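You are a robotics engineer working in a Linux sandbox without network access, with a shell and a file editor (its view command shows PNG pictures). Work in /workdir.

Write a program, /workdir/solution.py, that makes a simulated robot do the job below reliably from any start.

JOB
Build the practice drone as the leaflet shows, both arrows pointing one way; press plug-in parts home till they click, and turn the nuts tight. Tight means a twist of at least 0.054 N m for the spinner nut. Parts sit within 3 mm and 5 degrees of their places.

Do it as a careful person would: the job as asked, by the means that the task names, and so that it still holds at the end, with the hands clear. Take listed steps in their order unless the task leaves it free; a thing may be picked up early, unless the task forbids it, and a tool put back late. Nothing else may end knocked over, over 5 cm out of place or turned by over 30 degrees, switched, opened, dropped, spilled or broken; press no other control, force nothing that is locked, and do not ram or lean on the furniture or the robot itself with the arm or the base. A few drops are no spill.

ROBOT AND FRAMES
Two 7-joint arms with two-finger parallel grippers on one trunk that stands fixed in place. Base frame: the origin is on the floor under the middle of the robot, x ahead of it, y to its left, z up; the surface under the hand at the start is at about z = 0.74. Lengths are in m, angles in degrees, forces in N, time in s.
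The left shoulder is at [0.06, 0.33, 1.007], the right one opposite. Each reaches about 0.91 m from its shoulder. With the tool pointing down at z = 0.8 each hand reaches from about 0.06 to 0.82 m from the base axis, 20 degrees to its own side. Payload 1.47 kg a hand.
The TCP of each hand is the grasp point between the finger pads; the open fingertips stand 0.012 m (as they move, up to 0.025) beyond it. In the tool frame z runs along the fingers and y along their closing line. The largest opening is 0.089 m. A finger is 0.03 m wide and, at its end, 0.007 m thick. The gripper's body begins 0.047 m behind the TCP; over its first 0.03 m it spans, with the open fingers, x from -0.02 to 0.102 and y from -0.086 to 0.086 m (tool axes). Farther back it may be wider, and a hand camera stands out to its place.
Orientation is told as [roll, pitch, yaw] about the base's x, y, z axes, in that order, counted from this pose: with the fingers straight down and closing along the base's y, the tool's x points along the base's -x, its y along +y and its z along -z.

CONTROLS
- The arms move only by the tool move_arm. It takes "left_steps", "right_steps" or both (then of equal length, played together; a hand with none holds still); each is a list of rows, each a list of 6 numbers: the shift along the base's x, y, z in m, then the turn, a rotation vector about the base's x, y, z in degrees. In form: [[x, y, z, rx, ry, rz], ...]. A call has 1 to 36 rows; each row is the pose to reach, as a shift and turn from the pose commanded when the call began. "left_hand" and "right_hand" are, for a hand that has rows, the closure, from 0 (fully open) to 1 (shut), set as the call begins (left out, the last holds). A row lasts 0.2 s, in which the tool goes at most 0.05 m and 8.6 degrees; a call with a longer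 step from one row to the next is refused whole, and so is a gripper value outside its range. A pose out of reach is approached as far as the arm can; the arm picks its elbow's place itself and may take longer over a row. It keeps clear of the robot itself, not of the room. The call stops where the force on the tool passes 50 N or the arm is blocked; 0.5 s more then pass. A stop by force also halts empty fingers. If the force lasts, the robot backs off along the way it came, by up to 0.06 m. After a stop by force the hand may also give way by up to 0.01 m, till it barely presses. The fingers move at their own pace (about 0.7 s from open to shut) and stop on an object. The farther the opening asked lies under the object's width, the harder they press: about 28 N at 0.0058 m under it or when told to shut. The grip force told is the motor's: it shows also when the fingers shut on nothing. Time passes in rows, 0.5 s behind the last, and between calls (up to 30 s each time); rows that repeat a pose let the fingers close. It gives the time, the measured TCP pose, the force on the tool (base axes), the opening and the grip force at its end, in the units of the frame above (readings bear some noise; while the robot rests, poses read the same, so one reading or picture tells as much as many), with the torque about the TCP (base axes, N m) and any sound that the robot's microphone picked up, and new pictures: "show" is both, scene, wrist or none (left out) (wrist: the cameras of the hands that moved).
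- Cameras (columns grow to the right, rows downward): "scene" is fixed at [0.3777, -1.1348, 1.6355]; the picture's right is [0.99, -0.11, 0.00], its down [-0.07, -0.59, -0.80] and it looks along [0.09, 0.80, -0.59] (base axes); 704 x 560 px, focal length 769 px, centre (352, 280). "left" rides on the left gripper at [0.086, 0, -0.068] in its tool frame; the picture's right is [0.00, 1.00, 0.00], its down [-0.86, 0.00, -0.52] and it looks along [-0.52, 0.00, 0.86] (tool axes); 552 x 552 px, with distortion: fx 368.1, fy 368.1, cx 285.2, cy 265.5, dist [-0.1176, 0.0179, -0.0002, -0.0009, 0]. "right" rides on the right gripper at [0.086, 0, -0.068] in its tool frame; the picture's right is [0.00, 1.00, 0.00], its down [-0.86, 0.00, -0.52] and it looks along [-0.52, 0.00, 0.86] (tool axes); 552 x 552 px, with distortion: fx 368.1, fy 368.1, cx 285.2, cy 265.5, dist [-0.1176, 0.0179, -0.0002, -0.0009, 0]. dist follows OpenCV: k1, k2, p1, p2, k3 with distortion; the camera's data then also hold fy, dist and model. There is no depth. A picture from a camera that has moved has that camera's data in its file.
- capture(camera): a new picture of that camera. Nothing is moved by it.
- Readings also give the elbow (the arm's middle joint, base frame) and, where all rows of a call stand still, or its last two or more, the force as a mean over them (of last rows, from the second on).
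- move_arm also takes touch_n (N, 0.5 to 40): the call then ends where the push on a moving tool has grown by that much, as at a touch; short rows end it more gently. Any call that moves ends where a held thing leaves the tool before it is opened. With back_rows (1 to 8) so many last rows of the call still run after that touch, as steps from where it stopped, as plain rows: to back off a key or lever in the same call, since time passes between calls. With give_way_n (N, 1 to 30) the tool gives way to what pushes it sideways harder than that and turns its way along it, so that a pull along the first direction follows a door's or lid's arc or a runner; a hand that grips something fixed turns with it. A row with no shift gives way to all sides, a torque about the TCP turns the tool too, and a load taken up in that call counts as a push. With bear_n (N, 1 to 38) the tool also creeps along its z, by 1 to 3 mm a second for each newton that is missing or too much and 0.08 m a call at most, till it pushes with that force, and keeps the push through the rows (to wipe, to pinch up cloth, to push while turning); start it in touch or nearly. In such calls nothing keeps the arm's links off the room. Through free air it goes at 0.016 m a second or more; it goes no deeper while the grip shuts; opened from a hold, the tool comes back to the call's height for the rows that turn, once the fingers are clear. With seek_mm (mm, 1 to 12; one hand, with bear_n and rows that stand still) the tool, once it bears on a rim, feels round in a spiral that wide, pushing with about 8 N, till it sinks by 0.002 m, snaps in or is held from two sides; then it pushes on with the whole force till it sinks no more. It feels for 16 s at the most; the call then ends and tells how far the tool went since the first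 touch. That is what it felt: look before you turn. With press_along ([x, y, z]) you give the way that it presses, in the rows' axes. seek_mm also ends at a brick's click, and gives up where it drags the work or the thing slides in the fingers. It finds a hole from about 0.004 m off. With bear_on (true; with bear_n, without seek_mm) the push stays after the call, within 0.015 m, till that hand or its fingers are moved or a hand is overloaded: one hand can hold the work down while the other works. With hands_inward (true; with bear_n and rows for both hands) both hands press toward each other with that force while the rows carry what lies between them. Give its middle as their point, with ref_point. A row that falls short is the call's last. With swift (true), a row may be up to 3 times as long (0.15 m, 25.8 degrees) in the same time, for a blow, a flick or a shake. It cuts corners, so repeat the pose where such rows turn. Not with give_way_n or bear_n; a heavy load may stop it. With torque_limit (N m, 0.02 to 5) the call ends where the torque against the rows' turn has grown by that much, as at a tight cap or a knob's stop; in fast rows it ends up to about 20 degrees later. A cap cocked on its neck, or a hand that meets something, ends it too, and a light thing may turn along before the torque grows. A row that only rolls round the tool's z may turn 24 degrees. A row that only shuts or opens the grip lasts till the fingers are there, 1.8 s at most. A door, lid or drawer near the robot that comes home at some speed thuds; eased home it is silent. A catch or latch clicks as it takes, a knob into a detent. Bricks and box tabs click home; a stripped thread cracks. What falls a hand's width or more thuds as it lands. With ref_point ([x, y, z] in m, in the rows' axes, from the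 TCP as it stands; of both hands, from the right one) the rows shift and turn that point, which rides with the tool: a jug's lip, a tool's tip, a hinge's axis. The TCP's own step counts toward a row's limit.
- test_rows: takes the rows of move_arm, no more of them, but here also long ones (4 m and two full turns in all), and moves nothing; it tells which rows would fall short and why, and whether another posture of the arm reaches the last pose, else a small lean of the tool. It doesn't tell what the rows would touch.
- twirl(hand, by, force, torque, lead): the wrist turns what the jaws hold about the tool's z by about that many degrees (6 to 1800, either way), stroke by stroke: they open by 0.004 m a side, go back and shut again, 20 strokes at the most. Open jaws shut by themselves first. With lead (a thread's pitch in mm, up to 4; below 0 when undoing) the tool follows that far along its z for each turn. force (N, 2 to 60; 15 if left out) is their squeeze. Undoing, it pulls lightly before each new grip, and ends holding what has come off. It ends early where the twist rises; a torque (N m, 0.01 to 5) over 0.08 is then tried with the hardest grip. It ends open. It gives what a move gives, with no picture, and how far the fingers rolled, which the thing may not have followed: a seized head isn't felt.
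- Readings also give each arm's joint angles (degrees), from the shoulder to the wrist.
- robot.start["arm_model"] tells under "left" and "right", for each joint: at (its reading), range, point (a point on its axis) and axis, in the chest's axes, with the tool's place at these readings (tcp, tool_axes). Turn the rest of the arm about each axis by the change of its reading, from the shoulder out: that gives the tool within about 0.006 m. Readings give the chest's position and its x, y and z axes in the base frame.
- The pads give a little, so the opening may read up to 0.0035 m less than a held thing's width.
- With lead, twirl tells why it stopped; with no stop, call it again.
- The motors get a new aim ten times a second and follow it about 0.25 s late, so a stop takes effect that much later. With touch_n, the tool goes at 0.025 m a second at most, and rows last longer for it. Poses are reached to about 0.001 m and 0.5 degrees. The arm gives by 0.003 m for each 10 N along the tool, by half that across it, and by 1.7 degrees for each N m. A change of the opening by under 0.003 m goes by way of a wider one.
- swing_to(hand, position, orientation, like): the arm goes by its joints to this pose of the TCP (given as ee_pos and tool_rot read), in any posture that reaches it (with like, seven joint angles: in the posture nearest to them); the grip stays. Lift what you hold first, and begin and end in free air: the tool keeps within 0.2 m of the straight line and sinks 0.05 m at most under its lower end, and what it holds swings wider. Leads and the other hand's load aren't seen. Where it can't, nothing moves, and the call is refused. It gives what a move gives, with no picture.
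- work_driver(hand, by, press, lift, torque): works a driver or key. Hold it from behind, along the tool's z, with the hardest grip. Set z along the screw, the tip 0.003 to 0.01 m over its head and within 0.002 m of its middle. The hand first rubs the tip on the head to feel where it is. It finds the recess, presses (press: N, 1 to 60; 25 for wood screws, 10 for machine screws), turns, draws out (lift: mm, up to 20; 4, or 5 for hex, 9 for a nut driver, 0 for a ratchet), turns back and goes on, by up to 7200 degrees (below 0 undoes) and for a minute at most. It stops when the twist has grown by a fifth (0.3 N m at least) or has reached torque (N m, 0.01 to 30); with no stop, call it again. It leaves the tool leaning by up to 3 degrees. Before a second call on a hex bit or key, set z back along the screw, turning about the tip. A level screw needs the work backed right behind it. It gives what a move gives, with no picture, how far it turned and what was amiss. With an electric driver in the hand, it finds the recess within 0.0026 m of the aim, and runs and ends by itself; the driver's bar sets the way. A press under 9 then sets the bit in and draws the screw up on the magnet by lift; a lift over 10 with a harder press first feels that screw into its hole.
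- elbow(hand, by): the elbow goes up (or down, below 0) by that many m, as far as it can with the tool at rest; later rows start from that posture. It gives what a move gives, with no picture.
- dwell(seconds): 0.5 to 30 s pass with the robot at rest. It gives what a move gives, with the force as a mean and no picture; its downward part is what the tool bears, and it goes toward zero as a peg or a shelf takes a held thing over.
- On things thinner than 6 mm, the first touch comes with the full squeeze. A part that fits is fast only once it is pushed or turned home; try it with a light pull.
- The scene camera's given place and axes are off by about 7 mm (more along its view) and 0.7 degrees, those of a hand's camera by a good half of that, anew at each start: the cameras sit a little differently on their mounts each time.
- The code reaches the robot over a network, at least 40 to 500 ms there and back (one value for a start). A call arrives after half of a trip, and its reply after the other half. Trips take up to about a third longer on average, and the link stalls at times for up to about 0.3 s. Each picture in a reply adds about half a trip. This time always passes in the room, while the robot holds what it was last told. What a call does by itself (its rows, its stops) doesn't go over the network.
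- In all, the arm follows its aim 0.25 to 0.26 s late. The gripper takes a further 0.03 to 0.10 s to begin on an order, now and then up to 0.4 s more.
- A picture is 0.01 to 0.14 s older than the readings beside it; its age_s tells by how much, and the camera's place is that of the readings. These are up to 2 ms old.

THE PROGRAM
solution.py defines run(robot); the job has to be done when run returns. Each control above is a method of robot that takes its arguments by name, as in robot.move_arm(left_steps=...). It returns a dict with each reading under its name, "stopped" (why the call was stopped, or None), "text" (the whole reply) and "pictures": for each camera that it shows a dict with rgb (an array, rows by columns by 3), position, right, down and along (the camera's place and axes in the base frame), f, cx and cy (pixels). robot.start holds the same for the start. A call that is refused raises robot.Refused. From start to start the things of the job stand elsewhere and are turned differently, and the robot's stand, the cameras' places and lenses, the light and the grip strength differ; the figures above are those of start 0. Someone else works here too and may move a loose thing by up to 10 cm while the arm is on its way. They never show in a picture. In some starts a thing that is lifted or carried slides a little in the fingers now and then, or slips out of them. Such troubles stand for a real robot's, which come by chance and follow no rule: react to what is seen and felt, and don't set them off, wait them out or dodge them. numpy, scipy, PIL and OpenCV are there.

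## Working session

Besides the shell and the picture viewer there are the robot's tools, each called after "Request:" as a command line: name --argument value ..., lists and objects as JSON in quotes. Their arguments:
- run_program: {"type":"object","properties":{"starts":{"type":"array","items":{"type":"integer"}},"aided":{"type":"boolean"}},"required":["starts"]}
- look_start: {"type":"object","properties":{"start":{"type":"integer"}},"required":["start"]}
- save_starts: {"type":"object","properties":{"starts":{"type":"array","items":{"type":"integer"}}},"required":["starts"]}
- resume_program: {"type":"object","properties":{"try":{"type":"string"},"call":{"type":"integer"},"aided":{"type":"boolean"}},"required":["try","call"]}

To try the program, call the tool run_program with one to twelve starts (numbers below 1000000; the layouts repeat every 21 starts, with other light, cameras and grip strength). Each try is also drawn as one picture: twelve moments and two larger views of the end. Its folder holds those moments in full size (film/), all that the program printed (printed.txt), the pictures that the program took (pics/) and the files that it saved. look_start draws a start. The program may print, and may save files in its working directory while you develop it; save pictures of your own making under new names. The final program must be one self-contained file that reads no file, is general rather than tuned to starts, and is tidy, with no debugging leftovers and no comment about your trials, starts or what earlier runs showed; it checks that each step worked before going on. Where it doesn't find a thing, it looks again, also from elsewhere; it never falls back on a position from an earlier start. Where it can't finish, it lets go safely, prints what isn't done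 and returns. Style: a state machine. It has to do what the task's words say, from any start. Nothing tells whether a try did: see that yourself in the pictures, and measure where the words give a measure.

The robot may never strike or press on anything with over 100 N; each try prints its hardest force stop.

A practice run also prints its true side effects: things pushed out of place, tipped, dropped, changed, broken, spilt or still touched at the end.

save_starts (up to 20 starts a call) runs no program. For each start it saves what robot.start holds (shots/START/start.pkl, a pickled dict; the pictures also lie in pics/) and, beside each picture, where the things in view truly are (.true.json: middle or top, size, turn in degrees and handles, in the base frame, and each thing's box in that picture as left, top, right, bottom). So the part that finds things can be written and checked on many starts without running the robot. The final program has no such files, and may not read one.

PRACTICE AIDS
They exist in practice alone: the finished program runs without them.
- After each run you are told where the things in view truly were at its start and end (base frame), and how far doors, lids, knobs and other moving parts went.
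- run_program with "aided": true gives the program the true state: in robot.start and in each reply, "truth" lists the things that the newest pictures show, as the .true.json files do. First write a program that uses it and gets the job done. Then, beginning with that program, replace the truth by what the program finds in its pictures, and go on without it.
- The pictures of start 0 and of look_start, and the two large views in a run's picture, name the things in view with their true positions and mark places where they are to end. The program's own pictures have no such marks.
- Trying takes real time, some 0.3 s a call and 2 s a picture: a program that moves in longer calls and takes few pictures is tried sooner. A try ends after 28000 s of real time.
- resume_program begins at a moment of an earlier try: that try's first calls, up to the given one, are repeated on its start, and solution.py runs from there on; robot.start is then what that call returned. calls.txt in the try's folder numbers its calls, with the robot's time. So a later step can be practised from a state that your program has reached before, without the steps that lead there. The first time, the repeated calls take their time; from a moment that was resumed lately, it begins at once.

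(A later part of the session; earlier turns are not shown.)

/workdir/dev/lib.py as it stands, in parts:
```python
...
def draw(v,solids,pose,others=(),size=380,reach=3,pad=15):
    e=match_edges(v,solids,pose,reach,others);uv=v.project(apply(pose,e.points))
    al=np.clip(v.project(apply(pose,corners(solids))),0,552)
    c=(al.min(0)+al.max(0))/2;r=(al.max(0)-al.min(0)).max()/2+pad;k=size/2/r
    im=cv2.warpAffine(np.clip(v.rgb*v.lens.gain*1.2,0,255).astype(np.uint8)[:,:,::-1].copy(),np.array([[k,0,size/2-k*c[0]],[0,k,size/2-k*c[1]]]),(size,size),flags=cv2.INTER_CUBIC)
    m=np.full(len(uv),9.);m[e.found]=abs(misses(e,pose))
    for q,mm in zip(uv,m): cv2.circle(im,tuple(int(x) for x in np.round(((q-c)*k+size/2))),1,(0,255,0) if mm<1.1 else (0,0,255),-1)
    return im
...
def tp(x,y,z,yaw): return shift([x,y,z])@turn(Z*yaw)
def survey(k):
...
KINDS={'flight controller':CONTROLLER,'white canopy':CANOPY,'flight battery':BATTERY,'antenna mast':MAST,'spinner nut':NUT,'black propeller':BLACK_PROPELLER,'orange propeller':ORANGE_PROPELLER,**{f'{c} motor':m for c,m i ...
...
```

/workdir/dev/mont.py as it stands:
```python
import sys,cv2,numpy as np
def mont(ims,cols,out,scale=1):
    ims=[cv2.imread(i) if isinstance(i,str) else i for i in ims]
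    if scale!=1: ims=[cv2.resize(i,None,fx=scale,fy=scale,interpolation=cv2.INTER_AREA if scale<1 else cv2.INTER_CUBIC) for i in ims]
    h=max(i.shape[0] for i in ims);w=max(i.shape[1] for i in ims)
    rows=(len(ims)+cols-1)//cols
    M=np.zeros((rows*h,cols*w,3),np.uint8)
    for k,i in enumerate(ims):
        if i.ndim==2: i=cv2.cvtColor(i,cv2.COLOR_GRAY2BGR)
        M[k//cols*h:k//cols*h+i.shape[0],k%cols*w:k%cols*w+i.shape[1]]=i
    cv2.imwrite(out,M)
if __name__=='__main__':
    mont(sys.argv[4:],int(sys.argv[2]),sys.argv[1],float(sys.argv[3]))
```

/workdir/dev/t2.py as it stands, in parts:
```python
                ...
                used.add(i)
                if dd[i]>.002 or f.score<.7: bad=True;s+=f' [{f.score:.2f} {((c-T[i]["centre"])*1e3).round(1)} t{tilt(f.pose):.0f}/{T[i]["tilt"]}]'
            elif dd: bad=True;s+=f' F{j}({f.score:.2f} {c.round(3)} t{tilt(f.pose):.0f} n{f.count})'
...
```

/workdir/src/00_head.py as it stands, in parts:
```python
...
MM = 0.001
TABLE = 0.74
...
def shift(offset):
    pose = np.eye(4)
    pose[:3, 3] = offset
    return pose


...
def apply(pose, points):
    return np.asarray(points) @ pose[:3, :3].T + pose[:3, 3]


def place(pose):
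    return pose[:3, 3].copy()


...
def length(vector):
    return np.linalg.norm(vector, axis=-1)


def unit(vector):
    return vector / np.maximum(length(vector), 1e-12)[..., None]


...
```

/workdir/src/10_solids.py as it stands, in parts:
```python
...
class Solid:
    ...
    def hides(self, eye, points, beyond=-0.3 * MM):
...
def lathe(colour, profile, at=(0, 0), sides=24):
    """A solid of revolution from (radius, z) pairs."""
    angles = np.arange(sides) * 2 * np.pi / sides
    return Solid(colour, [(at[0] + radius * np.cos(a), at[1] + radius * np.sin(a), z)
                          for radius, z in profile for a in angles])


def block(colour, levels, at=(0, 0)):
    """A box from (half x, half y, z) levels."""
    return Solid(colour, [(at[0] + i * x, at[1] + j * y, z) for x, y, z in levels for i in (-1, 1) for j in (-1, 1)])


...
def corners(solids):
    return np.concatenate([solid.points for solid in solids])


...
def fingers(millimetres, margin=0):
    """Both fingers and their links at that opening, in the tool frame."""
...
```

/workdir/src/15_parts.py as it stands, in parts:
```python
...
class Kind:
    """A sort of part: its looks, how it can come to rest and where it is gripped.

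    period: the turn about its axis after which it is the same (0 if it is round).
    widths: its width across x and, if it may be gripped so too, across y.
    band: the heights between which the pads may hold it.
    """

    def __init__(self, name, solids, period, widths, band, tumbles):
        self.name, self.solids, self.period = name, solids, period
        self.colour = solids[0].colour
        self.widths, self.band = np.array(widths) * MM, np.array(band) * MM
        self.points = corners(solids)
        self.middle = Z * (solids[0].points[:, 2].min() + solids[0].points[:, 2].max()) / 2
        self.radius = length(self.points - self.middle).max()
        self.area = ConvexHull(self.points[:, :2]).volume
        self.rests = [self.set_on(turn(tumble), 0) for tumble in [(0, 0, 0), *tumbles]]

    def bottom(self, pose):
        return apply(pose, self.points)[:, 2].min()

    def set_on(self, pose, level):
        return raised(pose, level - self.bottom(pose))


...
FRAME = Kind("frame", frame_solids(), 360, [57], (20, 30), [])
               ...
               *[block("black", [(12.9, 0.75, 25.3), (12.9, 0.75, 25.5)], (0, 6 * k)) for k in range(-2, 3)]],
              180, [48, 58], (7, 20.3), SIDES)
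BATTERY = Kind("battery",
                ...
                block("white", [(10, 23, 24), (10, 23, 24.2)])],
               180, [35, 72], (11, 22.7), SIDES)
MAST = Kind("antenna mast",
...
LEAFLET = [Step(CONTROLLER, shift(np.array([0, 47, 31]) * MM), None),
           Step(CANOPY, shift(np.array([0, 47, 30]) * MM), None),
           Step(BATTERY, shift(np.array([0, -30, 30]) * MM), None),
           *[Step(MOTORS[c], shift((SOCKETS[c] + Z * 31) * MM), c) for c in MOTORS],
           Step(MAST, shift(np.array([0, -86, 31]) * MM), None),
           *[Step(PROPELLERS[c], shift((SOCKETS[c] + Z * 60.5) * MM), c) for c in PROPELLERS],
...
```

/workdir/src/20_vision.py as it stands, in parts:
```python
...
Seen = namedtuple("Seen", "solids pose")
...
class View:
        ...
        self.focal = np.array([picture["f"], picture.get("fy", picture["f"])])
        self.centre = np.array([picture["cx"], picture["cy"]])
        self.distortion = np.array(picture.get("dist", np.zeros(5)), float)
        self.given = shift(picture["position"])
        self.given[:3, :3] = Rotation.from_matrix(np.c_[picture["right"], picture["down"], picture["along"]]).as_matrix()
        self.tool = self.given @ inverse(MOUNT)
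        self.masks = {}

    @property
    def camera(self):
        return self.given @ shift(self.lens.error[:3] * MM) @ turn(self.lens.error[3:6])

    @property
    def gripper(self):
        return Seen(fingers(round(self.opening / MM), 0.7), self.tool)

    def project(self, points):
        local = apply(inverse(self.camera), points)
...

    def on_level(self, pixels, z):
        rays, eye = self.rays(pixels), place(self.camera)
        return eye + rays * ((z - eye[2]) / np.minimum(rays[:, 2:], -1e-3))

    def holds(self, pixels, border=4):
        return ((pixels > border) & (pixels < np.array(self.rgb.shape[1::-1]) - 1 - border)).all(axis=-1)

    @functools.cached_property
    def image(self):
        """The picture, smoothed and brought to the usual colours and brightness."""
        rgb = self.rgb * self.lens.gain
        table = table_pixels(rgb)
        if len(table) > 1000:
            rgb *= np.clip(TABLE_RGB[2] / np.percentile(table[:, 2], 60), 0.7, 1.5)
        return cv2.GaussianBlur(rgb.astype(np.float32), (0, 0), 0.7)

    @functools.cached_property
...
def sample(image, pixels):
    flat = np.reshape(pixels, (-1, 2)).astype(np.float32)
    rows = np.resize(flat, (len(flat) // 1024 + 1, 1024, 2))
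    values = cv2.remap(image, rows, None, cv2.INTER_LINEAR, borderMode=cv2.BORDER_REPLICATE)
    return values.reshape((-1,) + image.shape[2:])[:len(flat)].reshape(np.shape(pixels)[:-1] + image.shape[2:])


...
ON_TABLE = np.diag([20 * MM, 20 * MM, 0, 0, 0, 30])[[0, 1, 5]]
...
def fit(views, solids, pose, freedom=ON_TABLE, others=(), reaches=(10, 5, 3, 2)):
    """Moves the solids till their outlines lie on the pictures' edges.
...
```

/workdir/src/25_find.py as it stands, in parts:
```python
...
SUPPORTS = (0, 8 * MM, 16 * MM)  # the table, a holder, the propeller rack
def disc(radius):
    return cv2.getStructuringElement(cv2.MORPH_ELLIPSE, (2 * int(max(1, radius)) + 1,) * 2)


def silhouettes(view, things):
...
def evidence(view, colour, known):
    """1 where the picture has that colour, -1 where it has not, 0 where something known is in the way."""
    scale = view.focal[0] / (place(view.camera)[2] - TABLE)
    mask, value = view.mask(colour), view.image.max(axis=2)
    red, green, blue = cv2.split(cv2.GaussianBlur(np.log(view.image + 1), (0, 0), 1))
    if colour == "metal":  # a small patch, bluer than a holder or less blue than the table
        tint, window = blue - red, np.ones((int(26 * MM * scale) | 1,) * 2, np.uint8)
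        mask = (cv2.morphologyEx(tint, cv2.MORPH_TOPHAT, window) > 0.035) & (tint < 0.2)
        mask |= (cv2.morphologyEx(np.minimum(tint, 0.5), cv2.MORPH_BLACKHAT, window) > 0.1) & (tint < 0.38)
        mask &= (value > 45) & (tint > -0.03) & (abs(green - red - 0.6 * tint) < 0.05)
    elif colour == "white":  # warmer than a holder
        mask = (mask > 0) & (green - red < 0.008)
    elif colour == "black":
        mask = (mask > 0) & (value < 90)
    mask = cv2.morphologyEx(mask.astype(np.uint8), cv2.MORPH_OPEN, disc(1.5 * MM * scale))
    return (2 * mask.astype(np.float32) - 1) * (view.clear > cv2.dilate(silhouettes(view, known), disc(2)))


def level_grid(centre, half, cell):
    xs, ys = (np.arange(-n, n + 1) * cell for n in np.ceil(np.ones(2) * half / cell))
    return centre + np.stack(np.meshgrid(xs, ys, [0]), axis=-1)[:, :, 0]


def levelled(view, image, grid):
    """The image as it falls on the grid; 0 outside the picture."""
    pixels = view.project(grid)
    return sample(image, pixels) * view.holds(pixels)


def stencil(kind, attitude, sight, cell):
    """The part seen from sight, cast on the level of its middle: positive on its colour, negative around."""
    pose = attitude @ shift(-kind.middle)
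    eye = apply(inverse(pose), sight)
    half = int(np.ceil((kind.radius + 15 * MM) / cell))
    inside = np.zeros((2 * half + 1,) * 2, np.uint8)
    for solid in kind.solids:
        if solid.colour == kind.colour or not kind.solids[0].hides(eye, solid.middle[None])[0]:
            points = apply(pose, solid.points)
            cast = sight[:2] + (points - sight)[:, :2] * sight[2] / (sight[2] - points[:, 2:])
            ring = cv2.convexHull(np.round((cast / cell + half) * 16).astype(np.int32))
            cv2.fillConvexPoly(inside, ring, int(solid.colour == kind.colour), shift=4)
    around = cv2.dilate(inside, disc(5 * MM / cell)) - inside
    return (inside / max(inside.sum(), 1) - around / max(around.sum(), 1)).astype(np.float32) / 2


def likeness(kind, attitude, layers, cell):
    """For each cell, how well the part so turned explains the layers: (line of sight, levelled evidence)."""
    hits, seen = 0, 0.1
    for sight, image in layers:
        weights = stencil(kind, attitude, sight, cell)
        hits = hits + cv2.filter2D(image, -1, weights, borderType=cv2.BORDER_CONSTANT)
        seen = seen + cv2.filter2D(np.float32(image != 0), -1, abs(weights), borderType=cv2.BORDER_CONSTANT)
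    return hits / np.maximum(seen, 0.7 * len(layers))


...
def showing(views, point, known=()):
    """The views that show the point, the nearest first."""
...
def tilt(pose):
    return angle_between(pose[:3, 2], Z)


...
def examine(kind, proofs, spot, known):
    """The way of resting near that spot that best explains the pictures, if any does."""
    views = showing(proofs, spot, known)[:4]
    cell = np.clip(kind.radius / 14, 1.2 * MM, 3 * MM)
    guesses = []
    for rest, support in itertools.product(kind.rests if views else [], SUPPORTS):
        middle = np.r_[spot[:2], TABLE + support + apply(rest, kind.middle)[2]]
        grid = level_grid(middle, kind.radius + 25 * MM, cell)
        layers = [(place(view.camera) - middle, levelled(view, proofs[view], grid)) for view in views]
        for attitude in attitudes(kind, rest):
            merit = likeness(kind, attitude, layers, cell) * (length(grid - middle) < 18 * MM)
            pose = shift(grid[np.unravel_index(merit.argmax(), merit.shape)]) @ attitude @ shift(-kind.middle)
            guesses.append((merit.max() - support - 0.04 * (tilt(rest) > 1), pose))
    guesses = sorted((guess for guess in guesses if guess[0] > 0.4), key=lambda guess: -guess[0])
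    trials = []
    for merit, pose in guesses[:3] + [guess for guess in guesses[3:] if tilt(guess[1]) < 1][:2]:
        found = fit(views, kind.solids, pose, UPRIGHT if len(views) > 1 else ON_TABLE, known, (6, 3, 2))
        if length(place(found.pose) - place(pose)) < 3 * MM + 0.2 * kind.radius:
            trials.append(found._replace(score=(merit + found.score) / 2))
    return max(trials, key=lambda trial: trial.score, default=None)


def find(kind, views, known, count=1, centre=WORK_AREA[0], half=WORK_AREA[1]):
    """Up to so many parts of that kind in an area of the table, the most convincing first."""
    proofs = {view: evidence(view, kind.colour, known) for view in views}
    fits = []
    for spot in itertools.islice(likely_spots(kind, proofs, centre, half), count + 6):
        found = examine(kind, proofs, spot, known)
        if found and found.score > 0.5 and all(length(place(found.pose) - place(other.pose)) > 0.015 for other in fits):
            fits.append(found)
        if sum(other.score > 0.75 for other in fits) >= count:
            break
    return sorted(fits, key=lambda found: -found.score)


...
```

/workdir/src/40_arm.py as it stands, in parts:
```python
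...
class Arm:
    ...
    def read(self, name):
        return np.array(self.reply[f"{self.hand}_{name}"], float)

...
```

```bash
cd /workdir && python - <<'EOF'
p='src/25_find.py';s=open(p).read()
s=s.replace('''    elif colour == "white":  # warmer than a holder
        mask = (mask > 0) & (green - red < 0.008)
''','''    elif colour == "white":  # with dark stripes close by, unlike a holder
        mask = cv2.morphologyEx(mask, cv2.MORPH_CLOSE, disc(2.5 * MM * scale))
        stripes = mask * np.float32(cv2.morphologyEx(value, cv2.MORPH_BLACKHAT, disc(2.5 * MM * scale)) > 30)
        striped = np.uint8(cv2.blur(stripes, (int(18 * MM * scale),) * 2) > 0.2)
        mask &= cv2.distanceTransform(1 - striped, cv2.DIST_L2, 3) < 24 * MM * scale
''')
a=s.index('    half = int(np.ceil((kind.radius + 15');b=s.index('def likeness')
s=s[:a]+'''    size = 2 * int(np.ceil((kind.radius + 12 * MM) / cell)) + 1
    inside, fine = np.zeros((4 * size,) * 2, np.uint8), cell / 4
    for solid in kind.solids:
        if solid.colour == kind.colour or not kind.solids[0].hides(eye, solid.middle[None])[0]:
            points = apply(pose, solid.points)
            cast = sight[:2] + (points - sight)[:, :2] * sight[2] / (sight[2] - points[:, 2:])
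            cv2.fillConvexPoly(inside, cv2.convexHull(np.int32(cast / fine + 2 * size)), int(solid.colour == kind.colour))
    around = (cv2.distanceTransform(1 - inside, cv2.DIST_L2, 3) < 6 * MM) - inside
    weights = inside / max(inside.sum(), 1) - around / max(around.sum(), 1)
    return 8 * cv2.resize(np.float32(weights), (size, size), interpolation=cv2.INTER_AREA)


'''+s[b:]
a=s.index('    trials = []\n    for merit');b=s.index('def find(')
s=s[:a]+'''    trials = []
    for merit, pose in guesses[:3] + [guess for guess in guesses[3:] if tilt(guess[1]) < 1][:2]:
        found = fit(views, kind.solids, pose, ON_TABLE, known, (6, 3, 2))
        if length(place(found.pose) - place(pose)) < 3 * MM + 0.2 * kind.radius:
            trials.append((merit, found))
    if not trials:
        return None
    merit, found = max(trials, key=lambda trial: trial[0] + trial[1].score)
    if len(views) > 1 and kind is not NUT:
        leaning = fit(views, kind.solids, found.pose, ANY_WAY, known, (8, 5, 3, 2))
        found = leaning if leaning.score > found.score + 0.1 else found
    return found._replace(score=(merit + found.score) / 2)


'''+s[b:]
open(p,'w').write(s)
EOF
sed -i 's/f.score<.7:/f.score<.62:/' dev/t2.py
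export OMP_NUM_THREADS=1;  (python dev/t2.py 21 22 23 24 25 26 27 28 > tmp/o1 2>&1 &  python dev/t2.py 29 30 31 32 33 34 35 > tmp/o2 2>&1; wait); cat tmp/o1 tmp/o2
```

```text
== 21 
  yellow motor 1.6s [0.58 [0.4 0.5 0.2] t0/0]
  orange propeller 2.7s MISS([0.639, 0.395, 0.761] t0) MISS([0.653, 0.343, 0.761] t0)
  black propeller 7.6s F0(0.58 [ 0.883 -0.497  0.741] t49 n215) MISS([0.612, 0.5, 0.761] t0) MISS([0.626, 0.448, 0.761] t0)
  white canopy 5.0s MISS([0.736, -0.418, 0.753] t0)
  spinner nut 2.9s F1(0.51 [0.665 0.515 0.756] t90 n58) MISS([0.392, -0.101, 0.751] t0) MISS([0.401, 0.048, 0.751] t0) MISS([0.475, -0.283, 0.759] t0) 
  total 36s
== 22 
  red motor 1.8s [0.58 [-0.5  0.2  0.2] t0/0]
  green motor 1.8s [0.61 [-0.2  0.1  0.2] t0/0]
  orange propeller 3.0s MISS([0.626, 0.425, 0.761] t0)
  antenna mast 4.6s MISS([0.408, -0.334, 0.77] t0)
  black propeller 7.1s F0(0.53 [ 0.889 -0.398  0.728] t55 n157) MISS([0.575, 0.578, 0.761] t0) MISS([0.592, 0.527, 0.761] t0)
  spinner nut 4.2s [0.55 [-0.   1.5  0.3] t0/0] MISS([0.718, -0.364, 0.751] t0) MISS([0.575, -0.317, 0.751] t0) 
  total 37s
== 23 
  flight battery 2.4s MISS([0.69, -0.402, 0.752] t0)
  black propeller 6.2s MISS([0.809, 0.543, 0.761] t0) MISS([0.787, 0.494, 0.761] t0)
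  white canopy 1.1s MISS([0.526, -0.409, 0.753] t0)
  spinner nut 3.5s [0.61 [-0.2  0.7  0.3] t0/0] [0.56 [-0.7  0.8  0.3] t0/0] [0.54 [ 0.1 -0.2  0.3] t0/0] 
  total 33s
== 24 
  orange propeller 3.1s MISS([0.673, 0.229, 0.761] t0) MISS([0.649, 0.181, 0.761] t0)
  black propeller 6.6s MISS([0.721, 0.326, 0.761] t0) MISS([0.697, 0.277, 0.761] t0)
  spinner nut 2.1s [0.56 [-0.4 -0.4  0.3] t0/0] [0.56 [0.4 0.8 0.3] t0/0] [0.55 [-0.7 -0.2  0.3] t0/0] MISS([0.398, -0.295, 0.751] t0) 
  total 33s
== 25 
  orange propeller 3.0s MISS([0.705, 0.351, 0.761] t0) MISS([0.705, 0.297, 0.761] t0)
  antenna mast 4.8s MISS([0.363, -0.084, 0.77] t0)
  black propeller 7.6s F1(0.57 [ 0.881 -0.488  0.739] t51 n213) MISS([0.704, 0.459, 0.761] t0)
  spinner nut 3.1s [0.59 [0.  1.9 0.3] t0/0] [0.54 [0.9 1.1 0.3] t0/0] [0.53 [1.7 0.7 0.3] t0/0] [0.52 [-1.   0.4  0.3] t0/0] 
  total 41s
== 26 
  orange propeller 2.8s MISS([0.631, 0.389, 0.761] t0) MISS([0.633, 0.336, 0.761] t0)
  black propeller 7.3s F0(0.54 [ 0.883 -0.454  0.737] t71 n151) F1(0.54 [ 0.879 -0.441  0.744] t46 n161) MISS([0.627, 0.497, 0.761] t0) MISS([0.629, 0.443, 0.761] t0)
  white canopy 6.6s MISS([0.659, -0.121, 0.753] t0)
  spinner nut 3.2s [0.54 [0.1 0.4 0.3] t0/0] [0.53 [-1.   0.4  0.3] t0/0] [0.53 [3.9 1.2 0.3] t0/0] MISS([0.652, -0.286, 0.751] t0) 
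  total 38s
== 27 
  flight battery 2.3s MISS([0.701, -0.111, 0.752] t0)
  red motor 1.7s [0.58 [-0.1 -0.   0.2] t0/0]
  white canopy 1.0s MISS([0.599, -0.561, 0.753] t0)
  spinner nut 2.2s [0.52 [-4.8 -0.   0.3] t0/0] MISS([0.63, -0.431, 0.751] t0) MISS([0.584, -0.217, 0.751] t0) MISS([0.432, -0.195, 0.751] t0) 
  total 32s
== 28 
  orange propeller 2.8s MISS([0.705, 0.366, 0.761] t0) MISS([0.701, 0.312, 0.761] t0)
  black propeller 5.8s MISS([0.714, 0.474, 0.761] t0) MISS([0.71, 0.42, 0.761] t0)
  spinner nut 2.2s [0.51 [-0.9  0.4  0.3] t0/0] MISS([0.447, 0.022, 0.751] t0) MISS([0.513, -0.076, 0.751] t0) 
  total 32s
== 29 
  blue motor 1.2s MISS([0.449, 0.394, 0.771] t0)
  black propeller 7.2s F1(0.57 [ 0.883 -0.494  0.74 ] t52 n224) MISS([0.664, 0.46, 0.761] t0)
  spinner nut 3.1s [0.59 [ 0.7 -0.1  0.3] t0/0] [0.56 [-0.3 -0.9  0.3] t0/0] [0.56 [ 0.5 -0.   0.3] t0/0] MISS([0.621, -0.262, 0.751] t0) 
  total 37s
== 30 
  orange propeller 2.8s MISS([0.692, 0.381, 0.761] t0) MISS([0.682, 0.328, 0.761] t0)
  black propeller 5.9s MISS([0.712, 0.487, 0.761] t0) MISS([0.702, 0.434, 0.761] t0)
  white canopy 1.0s MISS([0.769, -0.271, 0.753] t0)
  spinner nut 2.9s [0.53 [-1.  -0.2  0.3] t0/0] MISS([0.746, -0.075, 0.751] t0) MISS([0.665, -0.384, 0.751] t0) MISS([0.594, -0.076, 0.751] t0) 
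  total 30s
== 31 
  red motor 1.4s MISS([0.352, 0.49, 0.754] t90)
  green motor 1.6s [0.61 [0.6 0.1 0.2] t0/0]
  blue motor 1.8s [0.61 [1.  0.1 0.2] t0/0]
  yellow motor 1.5s MISS([0.384, 0.549, 0.771] t3)
  orange propeller 2.7s MISS([0.622, 0.443, 0.761] t0) MISS([0.607, 0.391, 0.761] t0)
  black propeller 7.9s F0(0.53 [ 0.883 -0.404  0.738] t71 n153) MISS([0.651, 0.547, 0.761] t0) MISS([0.636, 0.495, 0.761] t0)
  spinner nut 3.0s [0.64 [-0.3  2.3  0.3] t0/0] [0.62 [-1.5  0.7  0.3] t0/0] [0.55 [-1.3  1.5  0.3] t0/0] MISS([0.605, -0.146, 0.751] t0) 
  total 35s
== 32 
  flight controller 3.9s MISS([0.514, -0.22, 0.757] t0)
  blue motor 1.4s MISS([0.505, 0.087, 0.763] t0)
  orange propeller 2.8s MISS([0.731, 0.404, 0.761] t0) MISS([0.747, 0.352, 0.761] t0)
  black propeller 7.0s MISS([0.7, 0.507, 0.761] t0) MISS([0.716, 0.455, 0.761] t0)
  spinner nut 3.1s [0.52 [0.6 1.7 0.3] t0/0] [0.51 [-0.5 -0.2  0.3] t0/0] MISS([0.501, -0.384, 0.751] t0) MISS([0.502, 0.022, 0.751] t0) 
  total 34s
== 33 
  flight controller 4.1s MISS([0.355, -0.237, 0.749] t0)
  orange propeller 3.1s MISS([0.6, 0.252, 0.761] t0)
  black propeller 7.1s F2(0.55 [ 0.88  -0.553  0.744] t72 n190)
  spinner nut 1.6s [0.59 [ 0.5 -0.3  0.3] t0/0] [0.56 [0.8 0.5 0.3] t0/0] MISS([0.351, -0.07, 0.751] t0) MISS([0.533, -0.182, 0.751] t0) 
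  total 36s
== 34 
  orange propeller 3.0s MISS([0.682, 0.275, 0.761] t0)
  white canopy 2.2s MISS([0.606, -0.315, 0.753] t0)
  spinner nut 2.3s [0.59 [-1.1 -0.9  0.3] t0/0] [0.55 [-0.1 -0.4  0.3] t0/0] [0.55 [ 0.9 -0.7  0.3] t0/0] [0.52 [ 0.5 -0.3  0.3] t0/0] 
  total 32s
== 35 
  blue motor 1.4s MISS([0.525, 0.185, 0.763] t0)
  orange propeller 3.1s MISS([0.637, 0.241, 0.761] t0)
  black propeller 6.5s F0(0.55 [ 0.883 -0.543  0.738] t49 n215) MISS([0.608, 0.401, 0.761] t0) MISS([0.618, 0.348, 0.761] t0)
  spinner nut 3.3s [0.57 [0.3 0.6 0.3] t0/0] [0.55 [ 0.2 -0.2  0.3] t0/0] F3(0.52 [ 0.512 -0.256  0.751] t0 n64) MISS([0.629, -0.417, 0.751] t0) 
  total 41s
```

```bash
cd /workdir && sed -i 's/cv2.DIST_L2, 3) < 6 \* MM) - inside/cv2.DIST_L2, 3) < 6 * MM \/ fine) - inside/' src/25_find.py
sed -i 's/f.score<.62:/f.score<.7:/' dev/t2.py
export OMP_NUM_THREADS=1;  (python dev/t2.py 21 22 23 24 25 26 27 28 > tmp/o1 2>&1 &  python dev/t2.py 29 30 31 32 33 34 35 > tmp/o2 2>&1; wait); cat tmp/o1 tmp/o2 | grep -v total
```

```text
== 21  
== 22 
  spinner nut 3.3s [0.68 [-0.   1.5  0.3] t0/0] [0.65 [-0.3  0.4  0.3] t0/0] [0.62 [1.  1.5 0.3] t0/0] 
== 23 
  black propeller 4.2s [0.70 [ 2.2  0.3 -0.4] t0/0]
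  white canopy 3.2s [0.80 [ 0.7  0.6 -4.7] t179/0]
  spinner nut 3.2s [0.70 [ 0.1 -0.2  0.3] t0/0] [0.70 [-0.7  0.8  0.3] t0/0] 
== 24 
  spinner nut 3.4s [0.69 [0.5 0.7 0.3] t0/0] 
== 25 
  spinner nut 3.5s [0.68 [1.7 0.7 0.3] t0/0] [0.67 [-1.1  0.4  0.3] t0/0] 
== 26 
  spinner nut 3.2s [0.70 [0.1 0.4 0.3] t0/0] [0.69 [-0.9  0.5  0.3] t0/0] [0.68 [3.9 1.2 0.3] t0/0] [0.62 [-1.7 -0.3  8.3] t0/0] F4(0.55 [0.631 0.365 0.759] t0 n64) 
== 27 
  white canopy 6.9s [0.68 [-0.5 -0.3 -0.2] t0/0]
  spinner nut 2.7s [0.67 [-4.8 -0.   0.3] t0/0] [0.64 [-2.2  0.1  0.3] t0/0] [0.62 [0.9 0.5 0.3] t0/0] [0.57 [ 1.9 -4.4  0.3] t0/0] 
== 28 
  spinner nut 2.8s [0.70 [0.6 0.5 0.3] t0/0] [0.69 [0.5 1.3 0.3] t0/0] [0.66 [-0.9  0.4  0.3] t0/0] 
== 29 
  spinner nut 2.8s [0.65 [-2.   1.1  8.3] t0/0] 
== 30 
  spinner nut 3.3s [0.68 [-1.  -0.2  0.3] t0/0] [0.64 [-1.7 -0.1  0.3] t0/0] 
== 31 
  spinner nut 2.7s [0.80 [-0.3  2.3  0.3] t0/0] [0.70 [-1.3  1.5  0.3] t0/0] [0.66 [-0.6  0.4  0.3] t0/0] 
== 32 
  spinner nut 3.8s [0.68 [0.6 1.7 0.3] t0/0] [0.67 [0.4 0.6 0.3] t0/0] [0.66 [-0.5 -0.2  0.3] t0/0] [0.59 [0.5 1.3 0.3] t0/0] F4(0.54 [ 0.497 -0.204  0.759] t0 n43) 
== 33 
  spinner nut 2.5s [0.59 [0.1 0.9 0.3] t0/0] 
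== 34 
  spinner nut 3.3s [0.69 [-0.1 -0.4  0.3] t0/0] [0.68 [ 0.9 -0.7  0.3] t0/0] [0.67 [ 0.5 -0.3  0.3] t0/0] F4(0.52 [ 0.476 -0.391  0.764] t90 n69) 
== 35 
  spinner nut 3.5s [0.65 [-0.4  0.4  0.3] t0/0] F4(0.64 [ 0.507 -0.256  0.748] t90 n62) 
```

```bash
cd /workdir && python - <<'EOF'
p='src/25_find.py';s=open(p).read()
s=s.replace('''    for rest, support in itertools.product(kind.rests if views else [], SUPPORTS):
''','''    ring = lathe("table", [(kind.widths.max() / 2 / MM + 7, 0), (0, 1)]).points + np.r_[spot[:2], TABLE]
    bare = any(sample(view.mask("table"), view.project(ring)).mean() > 0.75 for view in views)
    for rest, support in itertools.product(kind.rests if views else [], SUPPORTS[:1] if bare else SUPPORTS):
''')
s=s.replace("0.04 * (tilt(rest) > 1)","0.1 * (tilt(rest) > 1)")
open(p,'w').write(s)
EOF
cat > dev/v6.py <<'EOF'
from lib import *
ims=[]
for k in (26,27,35):
    d,L,vs,F=survey(k);known=[Seen(FRAME.solids,F)];done=[]
    for t in d['truth']:
        c=np.array(t['centre'])
        if 'nut' in t['name'] and all(length(c-o)>.01 for o in done):
            done.append(c);sh=showing(vs,c,known)[:3]
            for v in sh:
                p=v.project(c);r=.022*368/length(place(v.camera)-c);kk=45/r
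                M=np.array([[kk,0,45-kk*p[0]],[0,kk,45-kk*p[1]]])
                im=cv2.warpAffine(np.clip(v.image*1.3,0,255).astype(np.uint8)[:,:,::-1].copy(),M,(90,90),flags=cv2.INTER_CUBIC)
                b=np.log((v.image[...,2]+1)/(v.image[...,0]+1))
                bb=cv2.applyColorMap(np.clip((cv2.warpAffine(b,M,(90,90))+.15)/.75*255,0,255).astype(np.uint8),cv2.COLORMAP_TURBO)
                ev=cv2.cvtColor(np.uint8(cv2.warpAffine(evidence(v,'metal',known),M,(90,90))*100+100),cv2.COLOR_GRAY2BGR)
                h=cv2.convexHull(np.int32((v.project(apply(shift(c-[0,0,.011]),NUT.points))-p)*kk+45))
                for x in (bb,ev): cv2.polylines(x,[h],True,(0,255,0))
                ims+=[im,bb,ev]
            ims+=[np.zeros((90,90,3),np.uint8)]*(9-3*len(sh))
mont(ims,18,'tmp/a.png')
EOF
python dev/v6.py
```

```text
(no output)
```

View /workdir/tmp/a.png

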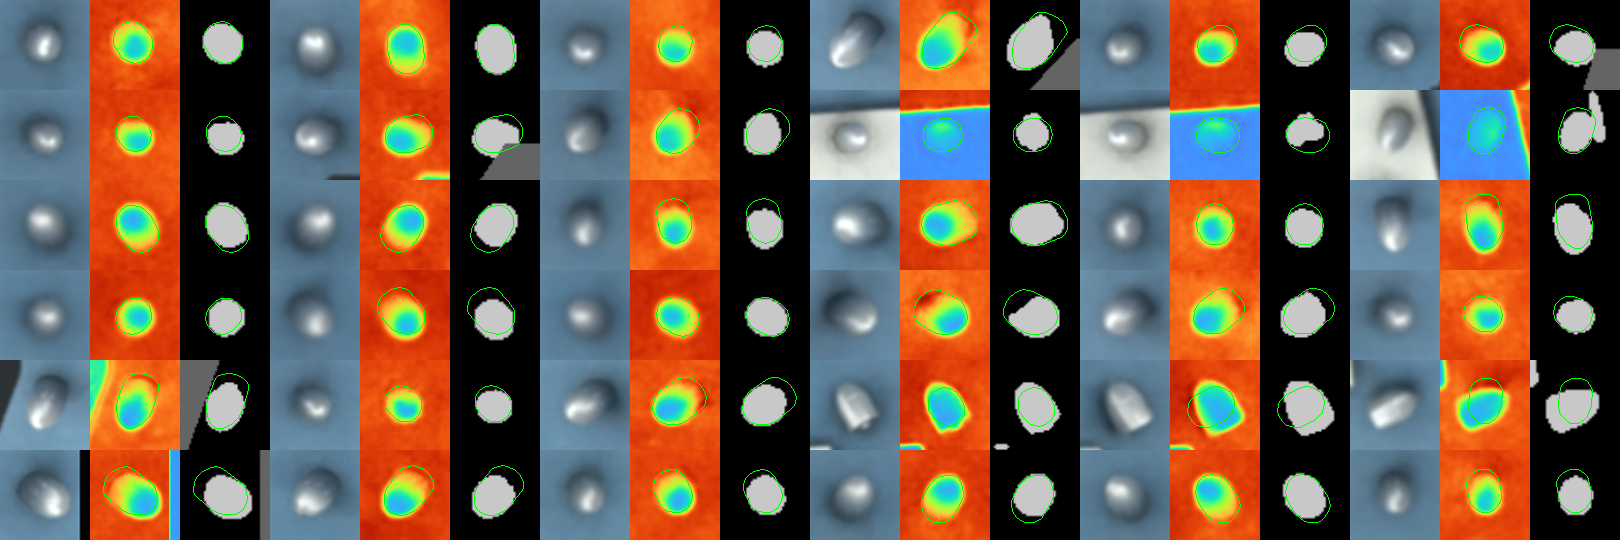

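```bash
cd /workdir && python - <<'EOF'
p='src/25_find.py';s=open(p).read()
s=s.replace('''        found = fit(views, kind.solids, pose, ON_TABLE, known, (6, 3, 2))
''','''        reach = round(0.17 * min(kind.radius, 0.035) * views[0].focal[0] / length(place(views[0].camera) - spot))
        found = fit(views, kind.solids, pose, ON_TABLE, known, (max(reach, 2), max(reach // 2, 2), 2))
''')
s=s.replace('''    return sample(image, pixels) * view.holds(pixels)
''','''    return (sample(image, pixels).T * view.holds(pixels).T).T
''')
open(p,'w').write(s)
p='src/15_parts.py';s=open(p).read()
s=s.replace("widths: its width across x and, if it may be gripped so too, across y.","widths: its width across y and, if it may be gripped so too, across x.")
s=s.replace("180, [48, 58],","180, [58, 48],").replace("180, [35, 72],","180, [71, 34.5],")
open(p,'w').write(s)
p='src/20_vision.py';s=open(p).read()
s=s.replace('''    @functools.cached_property
    def clear(self):''','''    @property
    def clear(self):''')
open(p,'w').write(s)
p='src/10_solids.py';s=open(p).read()
s=s.rstrip()+'''


HAND = [block("gripper", [(30, 50, -60), (30, 50, -78)], (10, 0)),
        block("gripper", [(42, 60, -78), (42, 60, -130)]),
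        block("gripper", [(13, 30, -80), (13, 30, -125)], (-54, 0)),
        block("gripper", [(22, 26, -47), (30, 26, -105)], (82, 0)),
        lathe("gripper", [(55, -130), (55, -330)], sides=8)]


@functools.lru_cache(maxsize=None)
def gripper_points(millimetres):
    """Points all over the two fingertips, and over the rest of the gripper."""
    def scatter(solids, count):
        lines = [np.linspace(a, b, count) for solid in solids for a, b in itertools.combinations(solid.points, 2)]
        return np.unique(np.concatenate(lines).round(4), axis=0)

    solids = fingers(millimetres)
    return scatter(solids[:2], 7), np.r_[scatter(solids[2:] + HAND[-1:], 3), scatter(HAND[:-1], 7)]


'''
open(p,'w').write(s)
EOF
cat > src/30_space.py <<'EOF'
# ---------------------------------------------------------------- room to move

CELL = 2 * MM
CHART = level_grid(np.array([0.6, 0, TABLE]), np.array([0.45, 0.9]), CELL)
HOLDER, TALL = 8 * MM, 0.3


def cells(points):
    index = np.round((points[..., :2] - CHART[0, 0, :2]) / CELL)
    return np.clip(index, 0, np.array(CHART.shape[1::-1]) - 1).astype(np.int32)


def under(chart, points):
    index = cells(points)
    return chart[index[..., 1], index[..., 0]]


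def spread(poses, points):
    """The points at each of the poses."""
    poses = np.reshape(poses, (-1, 4, 4))
    return points @ poses[:, :3, :3].transpose(0, 2, 1) + poses[:, None, :3, 3]


def grown(chart, distance):
    return cv2.dilate(chart, disc(distance / CELL))


def distance_to(mask):
    return cv2.distanceTransform(np.uint8(mask == 0), cv2.DIST_L2, 5) * CELL


def patches(mask):
    """The connected parts of the mask, the largest first."""
    count, labels = cv2.connectedComponents(np.uint8(mask))
    return sorted((labels == label for label in range(1, count)), key=lambda patch: -patch.sum())


def filled(mask):
    return cv2.fillConvexPoly(np.zeros(mask.shape, np.uint8), cv2.convexHull(cv2.findNonZero(np.uint8(mask))), 1) > 0


def relief(things):
    """How high the things stand over each cell of the table."""
    heights = np.zeros(CHART.shape[:2], np.float32)
    pieces = [apply(thing.pose, solid.points) for thing in things for solid in thing.solids]
    for points in sorted(pieces, key=lambda points: points[:, 2].max()):
        cv2.fillConvexPoly(heights, cv2.convexHull(cells(points)), points[:, 2].max() - TABLE)
    return heights


class Ground:
    """The table top and whatever is on it besides the kit. All but the grey holders is taken to be tall."""

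    def __init__(self, views, known):
        counts = 0
        for view in views:
            free = view.clear > cv2.dilate(silhouettes(view, known), disc(3))
            edges = cv2.dilate(cv2.Canny(np.uint8(np.clip(view.image[..., 1], 0, 255)), 40, 70), disc(4))
            layers = np.dstack([free, cv2.erode(view.mask("table"), disc(1)), view.mask("grey"), edges > 0])
            counts = counts + levelled(view, np.uint8(layers * free[..., None]), CHART + Z * HOLDER / 2)
        seen, table, grey, edges = cv2.split(counts)
        bare = patches(cv2.morphologyEx(np.uint8(table > 0), cv2.MORPH_OPEN, disc(2)))[0]
        self.top = filled(bare)
        beyond = (distance_to(self.top) > 0.09) & (CHART[..., 0] > CHART[self.top][:, 0].min())
        self.heights = np.float32(beyond * TALL / 2)
        standing = [thing for thing in known if apply(thing.pose, corners(thing.solids))[:, 2].min() < TABLE + 3 * MM]
        covered = self.top & ~bare & (distance_to(relief(standing)) > 6 * MM)
        for patch in patches(cv2.morphologyEx(np.uint8(covered), cv2.MORPH_OPEN, np.ones((13, 13)))):
            sides = np.array(cv2.minAreaRect(cv2.findNonZero(np.uint8(patch)))[1]) * CELL
            if sides.min() < 0.16 and sides.max() < 0.28 and grey[patch].sum() > 0.6 * seen[patch].sum():
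                self.heights[filled(patch)] = HOLDER
            else:
                self.heights[patch] = TALL
        self.heights[(self.heights > 0) & (distance_to(relief(known)) < 30 * MM)] = HOLDER
        self.rough = (edges > 0.5 * seen) & (distance_to(self.heights != np.float32(HOLDER)) > 8 * MM)


class Room:
    """The heights that the gripper has to stay above."""

    def __init__(self, ground, things):
        self.ground = ground
        self.heights = np.maximum(ground.heights, relief(things))
        self.near = TABLE + grown(self.heights, 2 * MM) + 0.5 * MM
        self.wide = TABLE + grown(self.heights, 9 * MM)

    def intrusion(self, tools, opening, load=None):
        """For each pose of the tool, how far it would have to rise to be clear."""
        tips, body = gripper_points(round(opening / MM))
        tips, body = spread(tools, tips), spread(tools, body if load is None else np.r_[body, load])
        return np.maximum((under(self.near, tips) - tips[..., 2]).max(axis=1),
                          (under(self.wide, body) + 3 * MM - body[..., 2]).max(axis=1))

    def crowding(self, tools, opening):
        """For each pose, the share of the fingertips that comes close to something."""
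        tips = spread(tools, gripper_points(round(opening / MM))[0])
        return ((under(self.wide, tips) > tips[..., 2]) | under(self.ground.rough, tips) & (tips[..., 2] < TABLE + 0.025)).mean(axis=1)

    def clearance(self):
        """How far each cell is from the nearest thing or edge."""
        return distance_to((self.heights > 0) | ~self.ground.top)


EOF
cat > dev/t3.py <<'EOF'
from lib import *
order=['flight controller','flight battery','red motor','green motor','blue motor','yellow motor','orange propeller','antenna mast','black propeller','white canopy','spinner nut']
for k in map(int,sys.argv[1:]):
    d,L,vs,F=survey(k);f=f'tmp/parts_{k}.pkl'
    known=[Seen(FRAME.solids,F)]
    if os.path.exists(f): parts=pickle.load(open(f,'rb'));known+=[Seen(KINDS[n].solids,p) for n,p in parts]
    else:
        parts=[]
        for name in order:
            kind=KINDS[name];n=sum(s.kind is kind for s in LEAFLET)
            for x in find(kind,vs,known,n)[:n]: parts.append((name,x.pose));known.append(Seen(kind.solids,x.pose))
        pickle.dump(parts,open(f,'wb'))
    t=time.time();g=Ground(vs,known);print(k,len(parts),[(n,round(tilt(p))) for n,p in parts if tilt(p)>1],round(time.time()-t,1))
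    pickle.dump(g.__dict__,open(f'tmp/ground_{k}.pkl','wb'))
    im=np.zeros(g.top.shape+(3,),np.uint8);im[g.top]=(120,90,60);im[g.heights>0]=(170,170,170);im[g.heights>.1]=(0,0,120);im[g.heights>.2]=(0,0,220);im[g.rough]=(0,200,255);im[relief(known)>0]=(0,255,0)
    im=np.ascontiguousarray(im.transpose(1,0,2)[::-1,::-1]);cv2.putText(im,str(k),(10,440),0,1,(255,255,255),2);cv2.imwrite(f'tmp/g{k}.png',im)
EOF
export OMP_NUM_THREADS=1;  (python dev/t3.py 21 22 23 24 25 26 27 28 > tmp/o1 2>&1 &  python dev/t3.py 29 30 31 32 33 34 35 > tmp/o2 2>&1; wait); cat tmp/o1 tmp/o2; python dev/mont.py tmp/a.png 3 .6 tmp/g??.png
```

```text
21 16 [] 1.1
22 16 [] 1.3
23 16 [('white canopy', 179)] 1.2
24 16 [] 1.1
25 16 [] 1.1
26 16 [] 1.1
27 16 [] 1.2
28 16 [] 1.0
29 16 [] 1.2
30 16 [] 1.2
31 16 [('red motor', 90)] 1.2
32 16 [] 1.0
33 16 [] 1.1
34 15 [] 1.1
35 16 [('spinner nut', 90), ('spinner nut', 90)] 1.2
```

View /workdir/tmp/a.png

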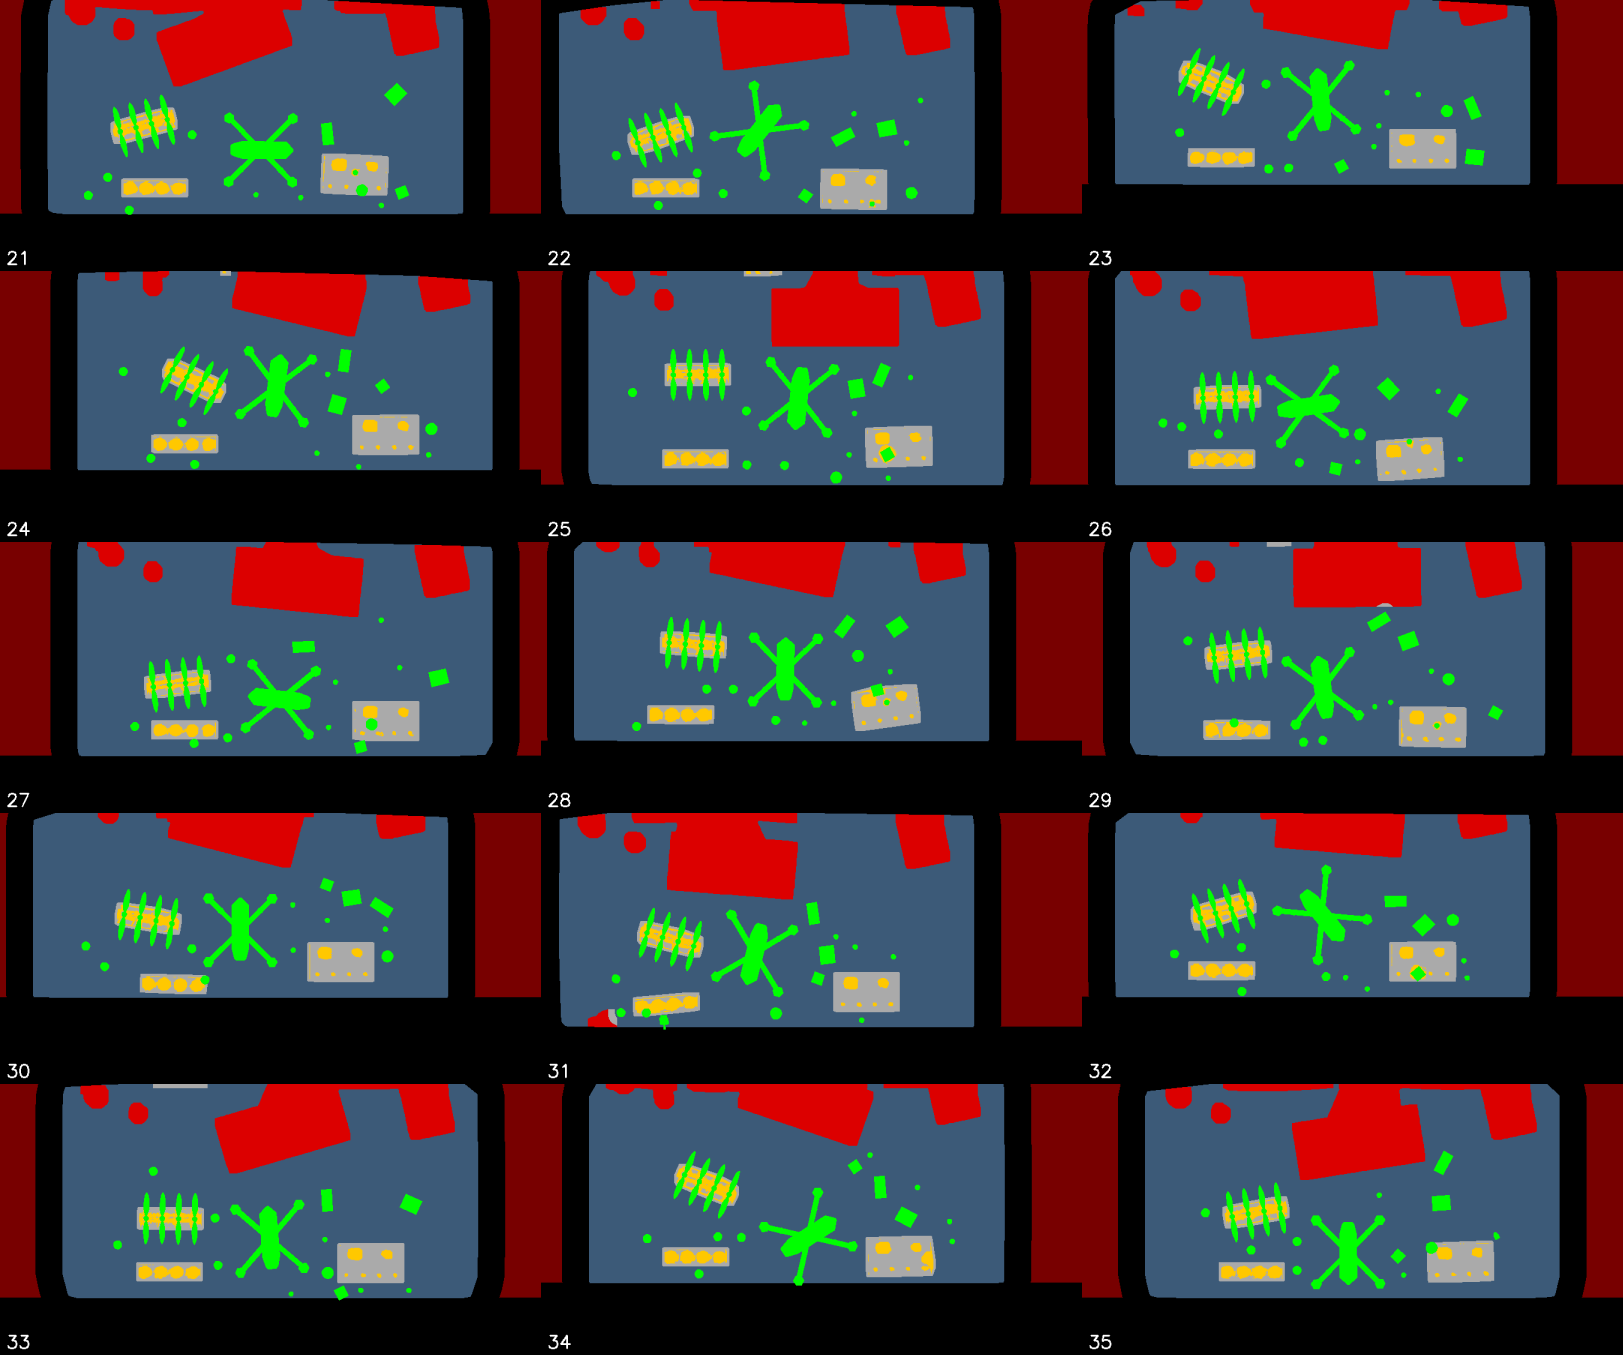

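```bash
cd /workdir && cat > dev/q.py <<'EOF'
from lib import *
import json
c=json.load(open('start0/pics/000_scene.json'));print({k:c[k] for k in list(c)[:9]})
R=np.array([c['right'],c['down'],c['along']]).T;e=np.array(c['position'])
def ray(u,v): return R@[(u-352)/769,(v-280)/769,1]
def tab(u,v): r=ray(u,v);return e+r*(TABLE-e[2])/r[2]
A=tab(577,293);B=tab(441,194);n=unit(B-A);r=ray(671,148);T=e+r*((A-e)@n)/(r@n);print(A,B,T,(T[2]-TABLE)/length((T-A)[:2]))
d,L,vs,F=survey(23);known=[Seen(FRAME.solids,F)]
T=[t for t in d['truth'] if 'canopy' in t['name']][0];P=tp(*T['centre'][:2],TABLE,T['yaw']);sh=showing(vs,np.array(T['centre']),known)[:4]
f=fit(sh,CANOPY.solids,P);print(f.score);ims=[draw(v,CANOPY.solids,f.pose,size=276) for v in sh]+[cv2.resize(np.uint8(evidence(v,'white',known)*100+100),(276,276)) for v in sh]
mont(ims,len(sh),'tmp/a.png')
m=d['start']['arm_model']['left'];print(m)
EOF
python dev/q.py
```

```text
{'position': [0.3777, -1.1348, 1.6355], 'right': [0.9937, -0.1118, 0.0], 'down': [-0.0665, -0.5905, -0.8043], 'along': [0.0899, 0.7992, -0.5943], 'f': 769.3, 'cx': 352.0, 'cy': 280.0, 'age_s': 0.025}
[ 0.93677589 -0.02038157  0.74      ] [0.75472364 0.37849419 0.74      ] [1.08961431 0.04937594 1.00300162] 1.565438839716509
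0.9879032258064516
{'at': [73.34, -21.07, -43.59, 123.56, -15.2, 72.52, -143.59], 'range': [[-175.0, 175.0], [-116.0, 118.0], [-175.0, 175.0], [-3.0, 181.0], [-175.0, 175.0], [-95.0, 178.0], [-175.0, 175.0]], 'point': [[0.06, 0.33, 0.0], [0.06, 0.33, 0.0], [0.0298, 0.4309, 0.2734], [0.0747, 0.4073, 0.2871], [0.3679, 0.2166, 0.2561], [0.3679, 0.2166, 0.2561], [0.4294, 0.1717, 0.1592]], 'axis': [[0.0, 0.0, -1.0], [0.958, 0.2866, 0.0], [0.103, -0.3444, -0.9331], [0.5095, 0.824, -0.2479], [-0.7688, 0.5653, 0.2989], [0.593, 0.8052, 0.0024], [-0.0026, -0.0011, 1.0]], 'slides': [False, False, False, False, False, False, False], 'tcp': [0.4298, 0.1718, 0.0094], 'tool_axes': [[-1.0, -0.0007, -0.0026], [-0.0008, 1.0, 0.0011], [0.0026, 0.0011, -1.0]]}
```

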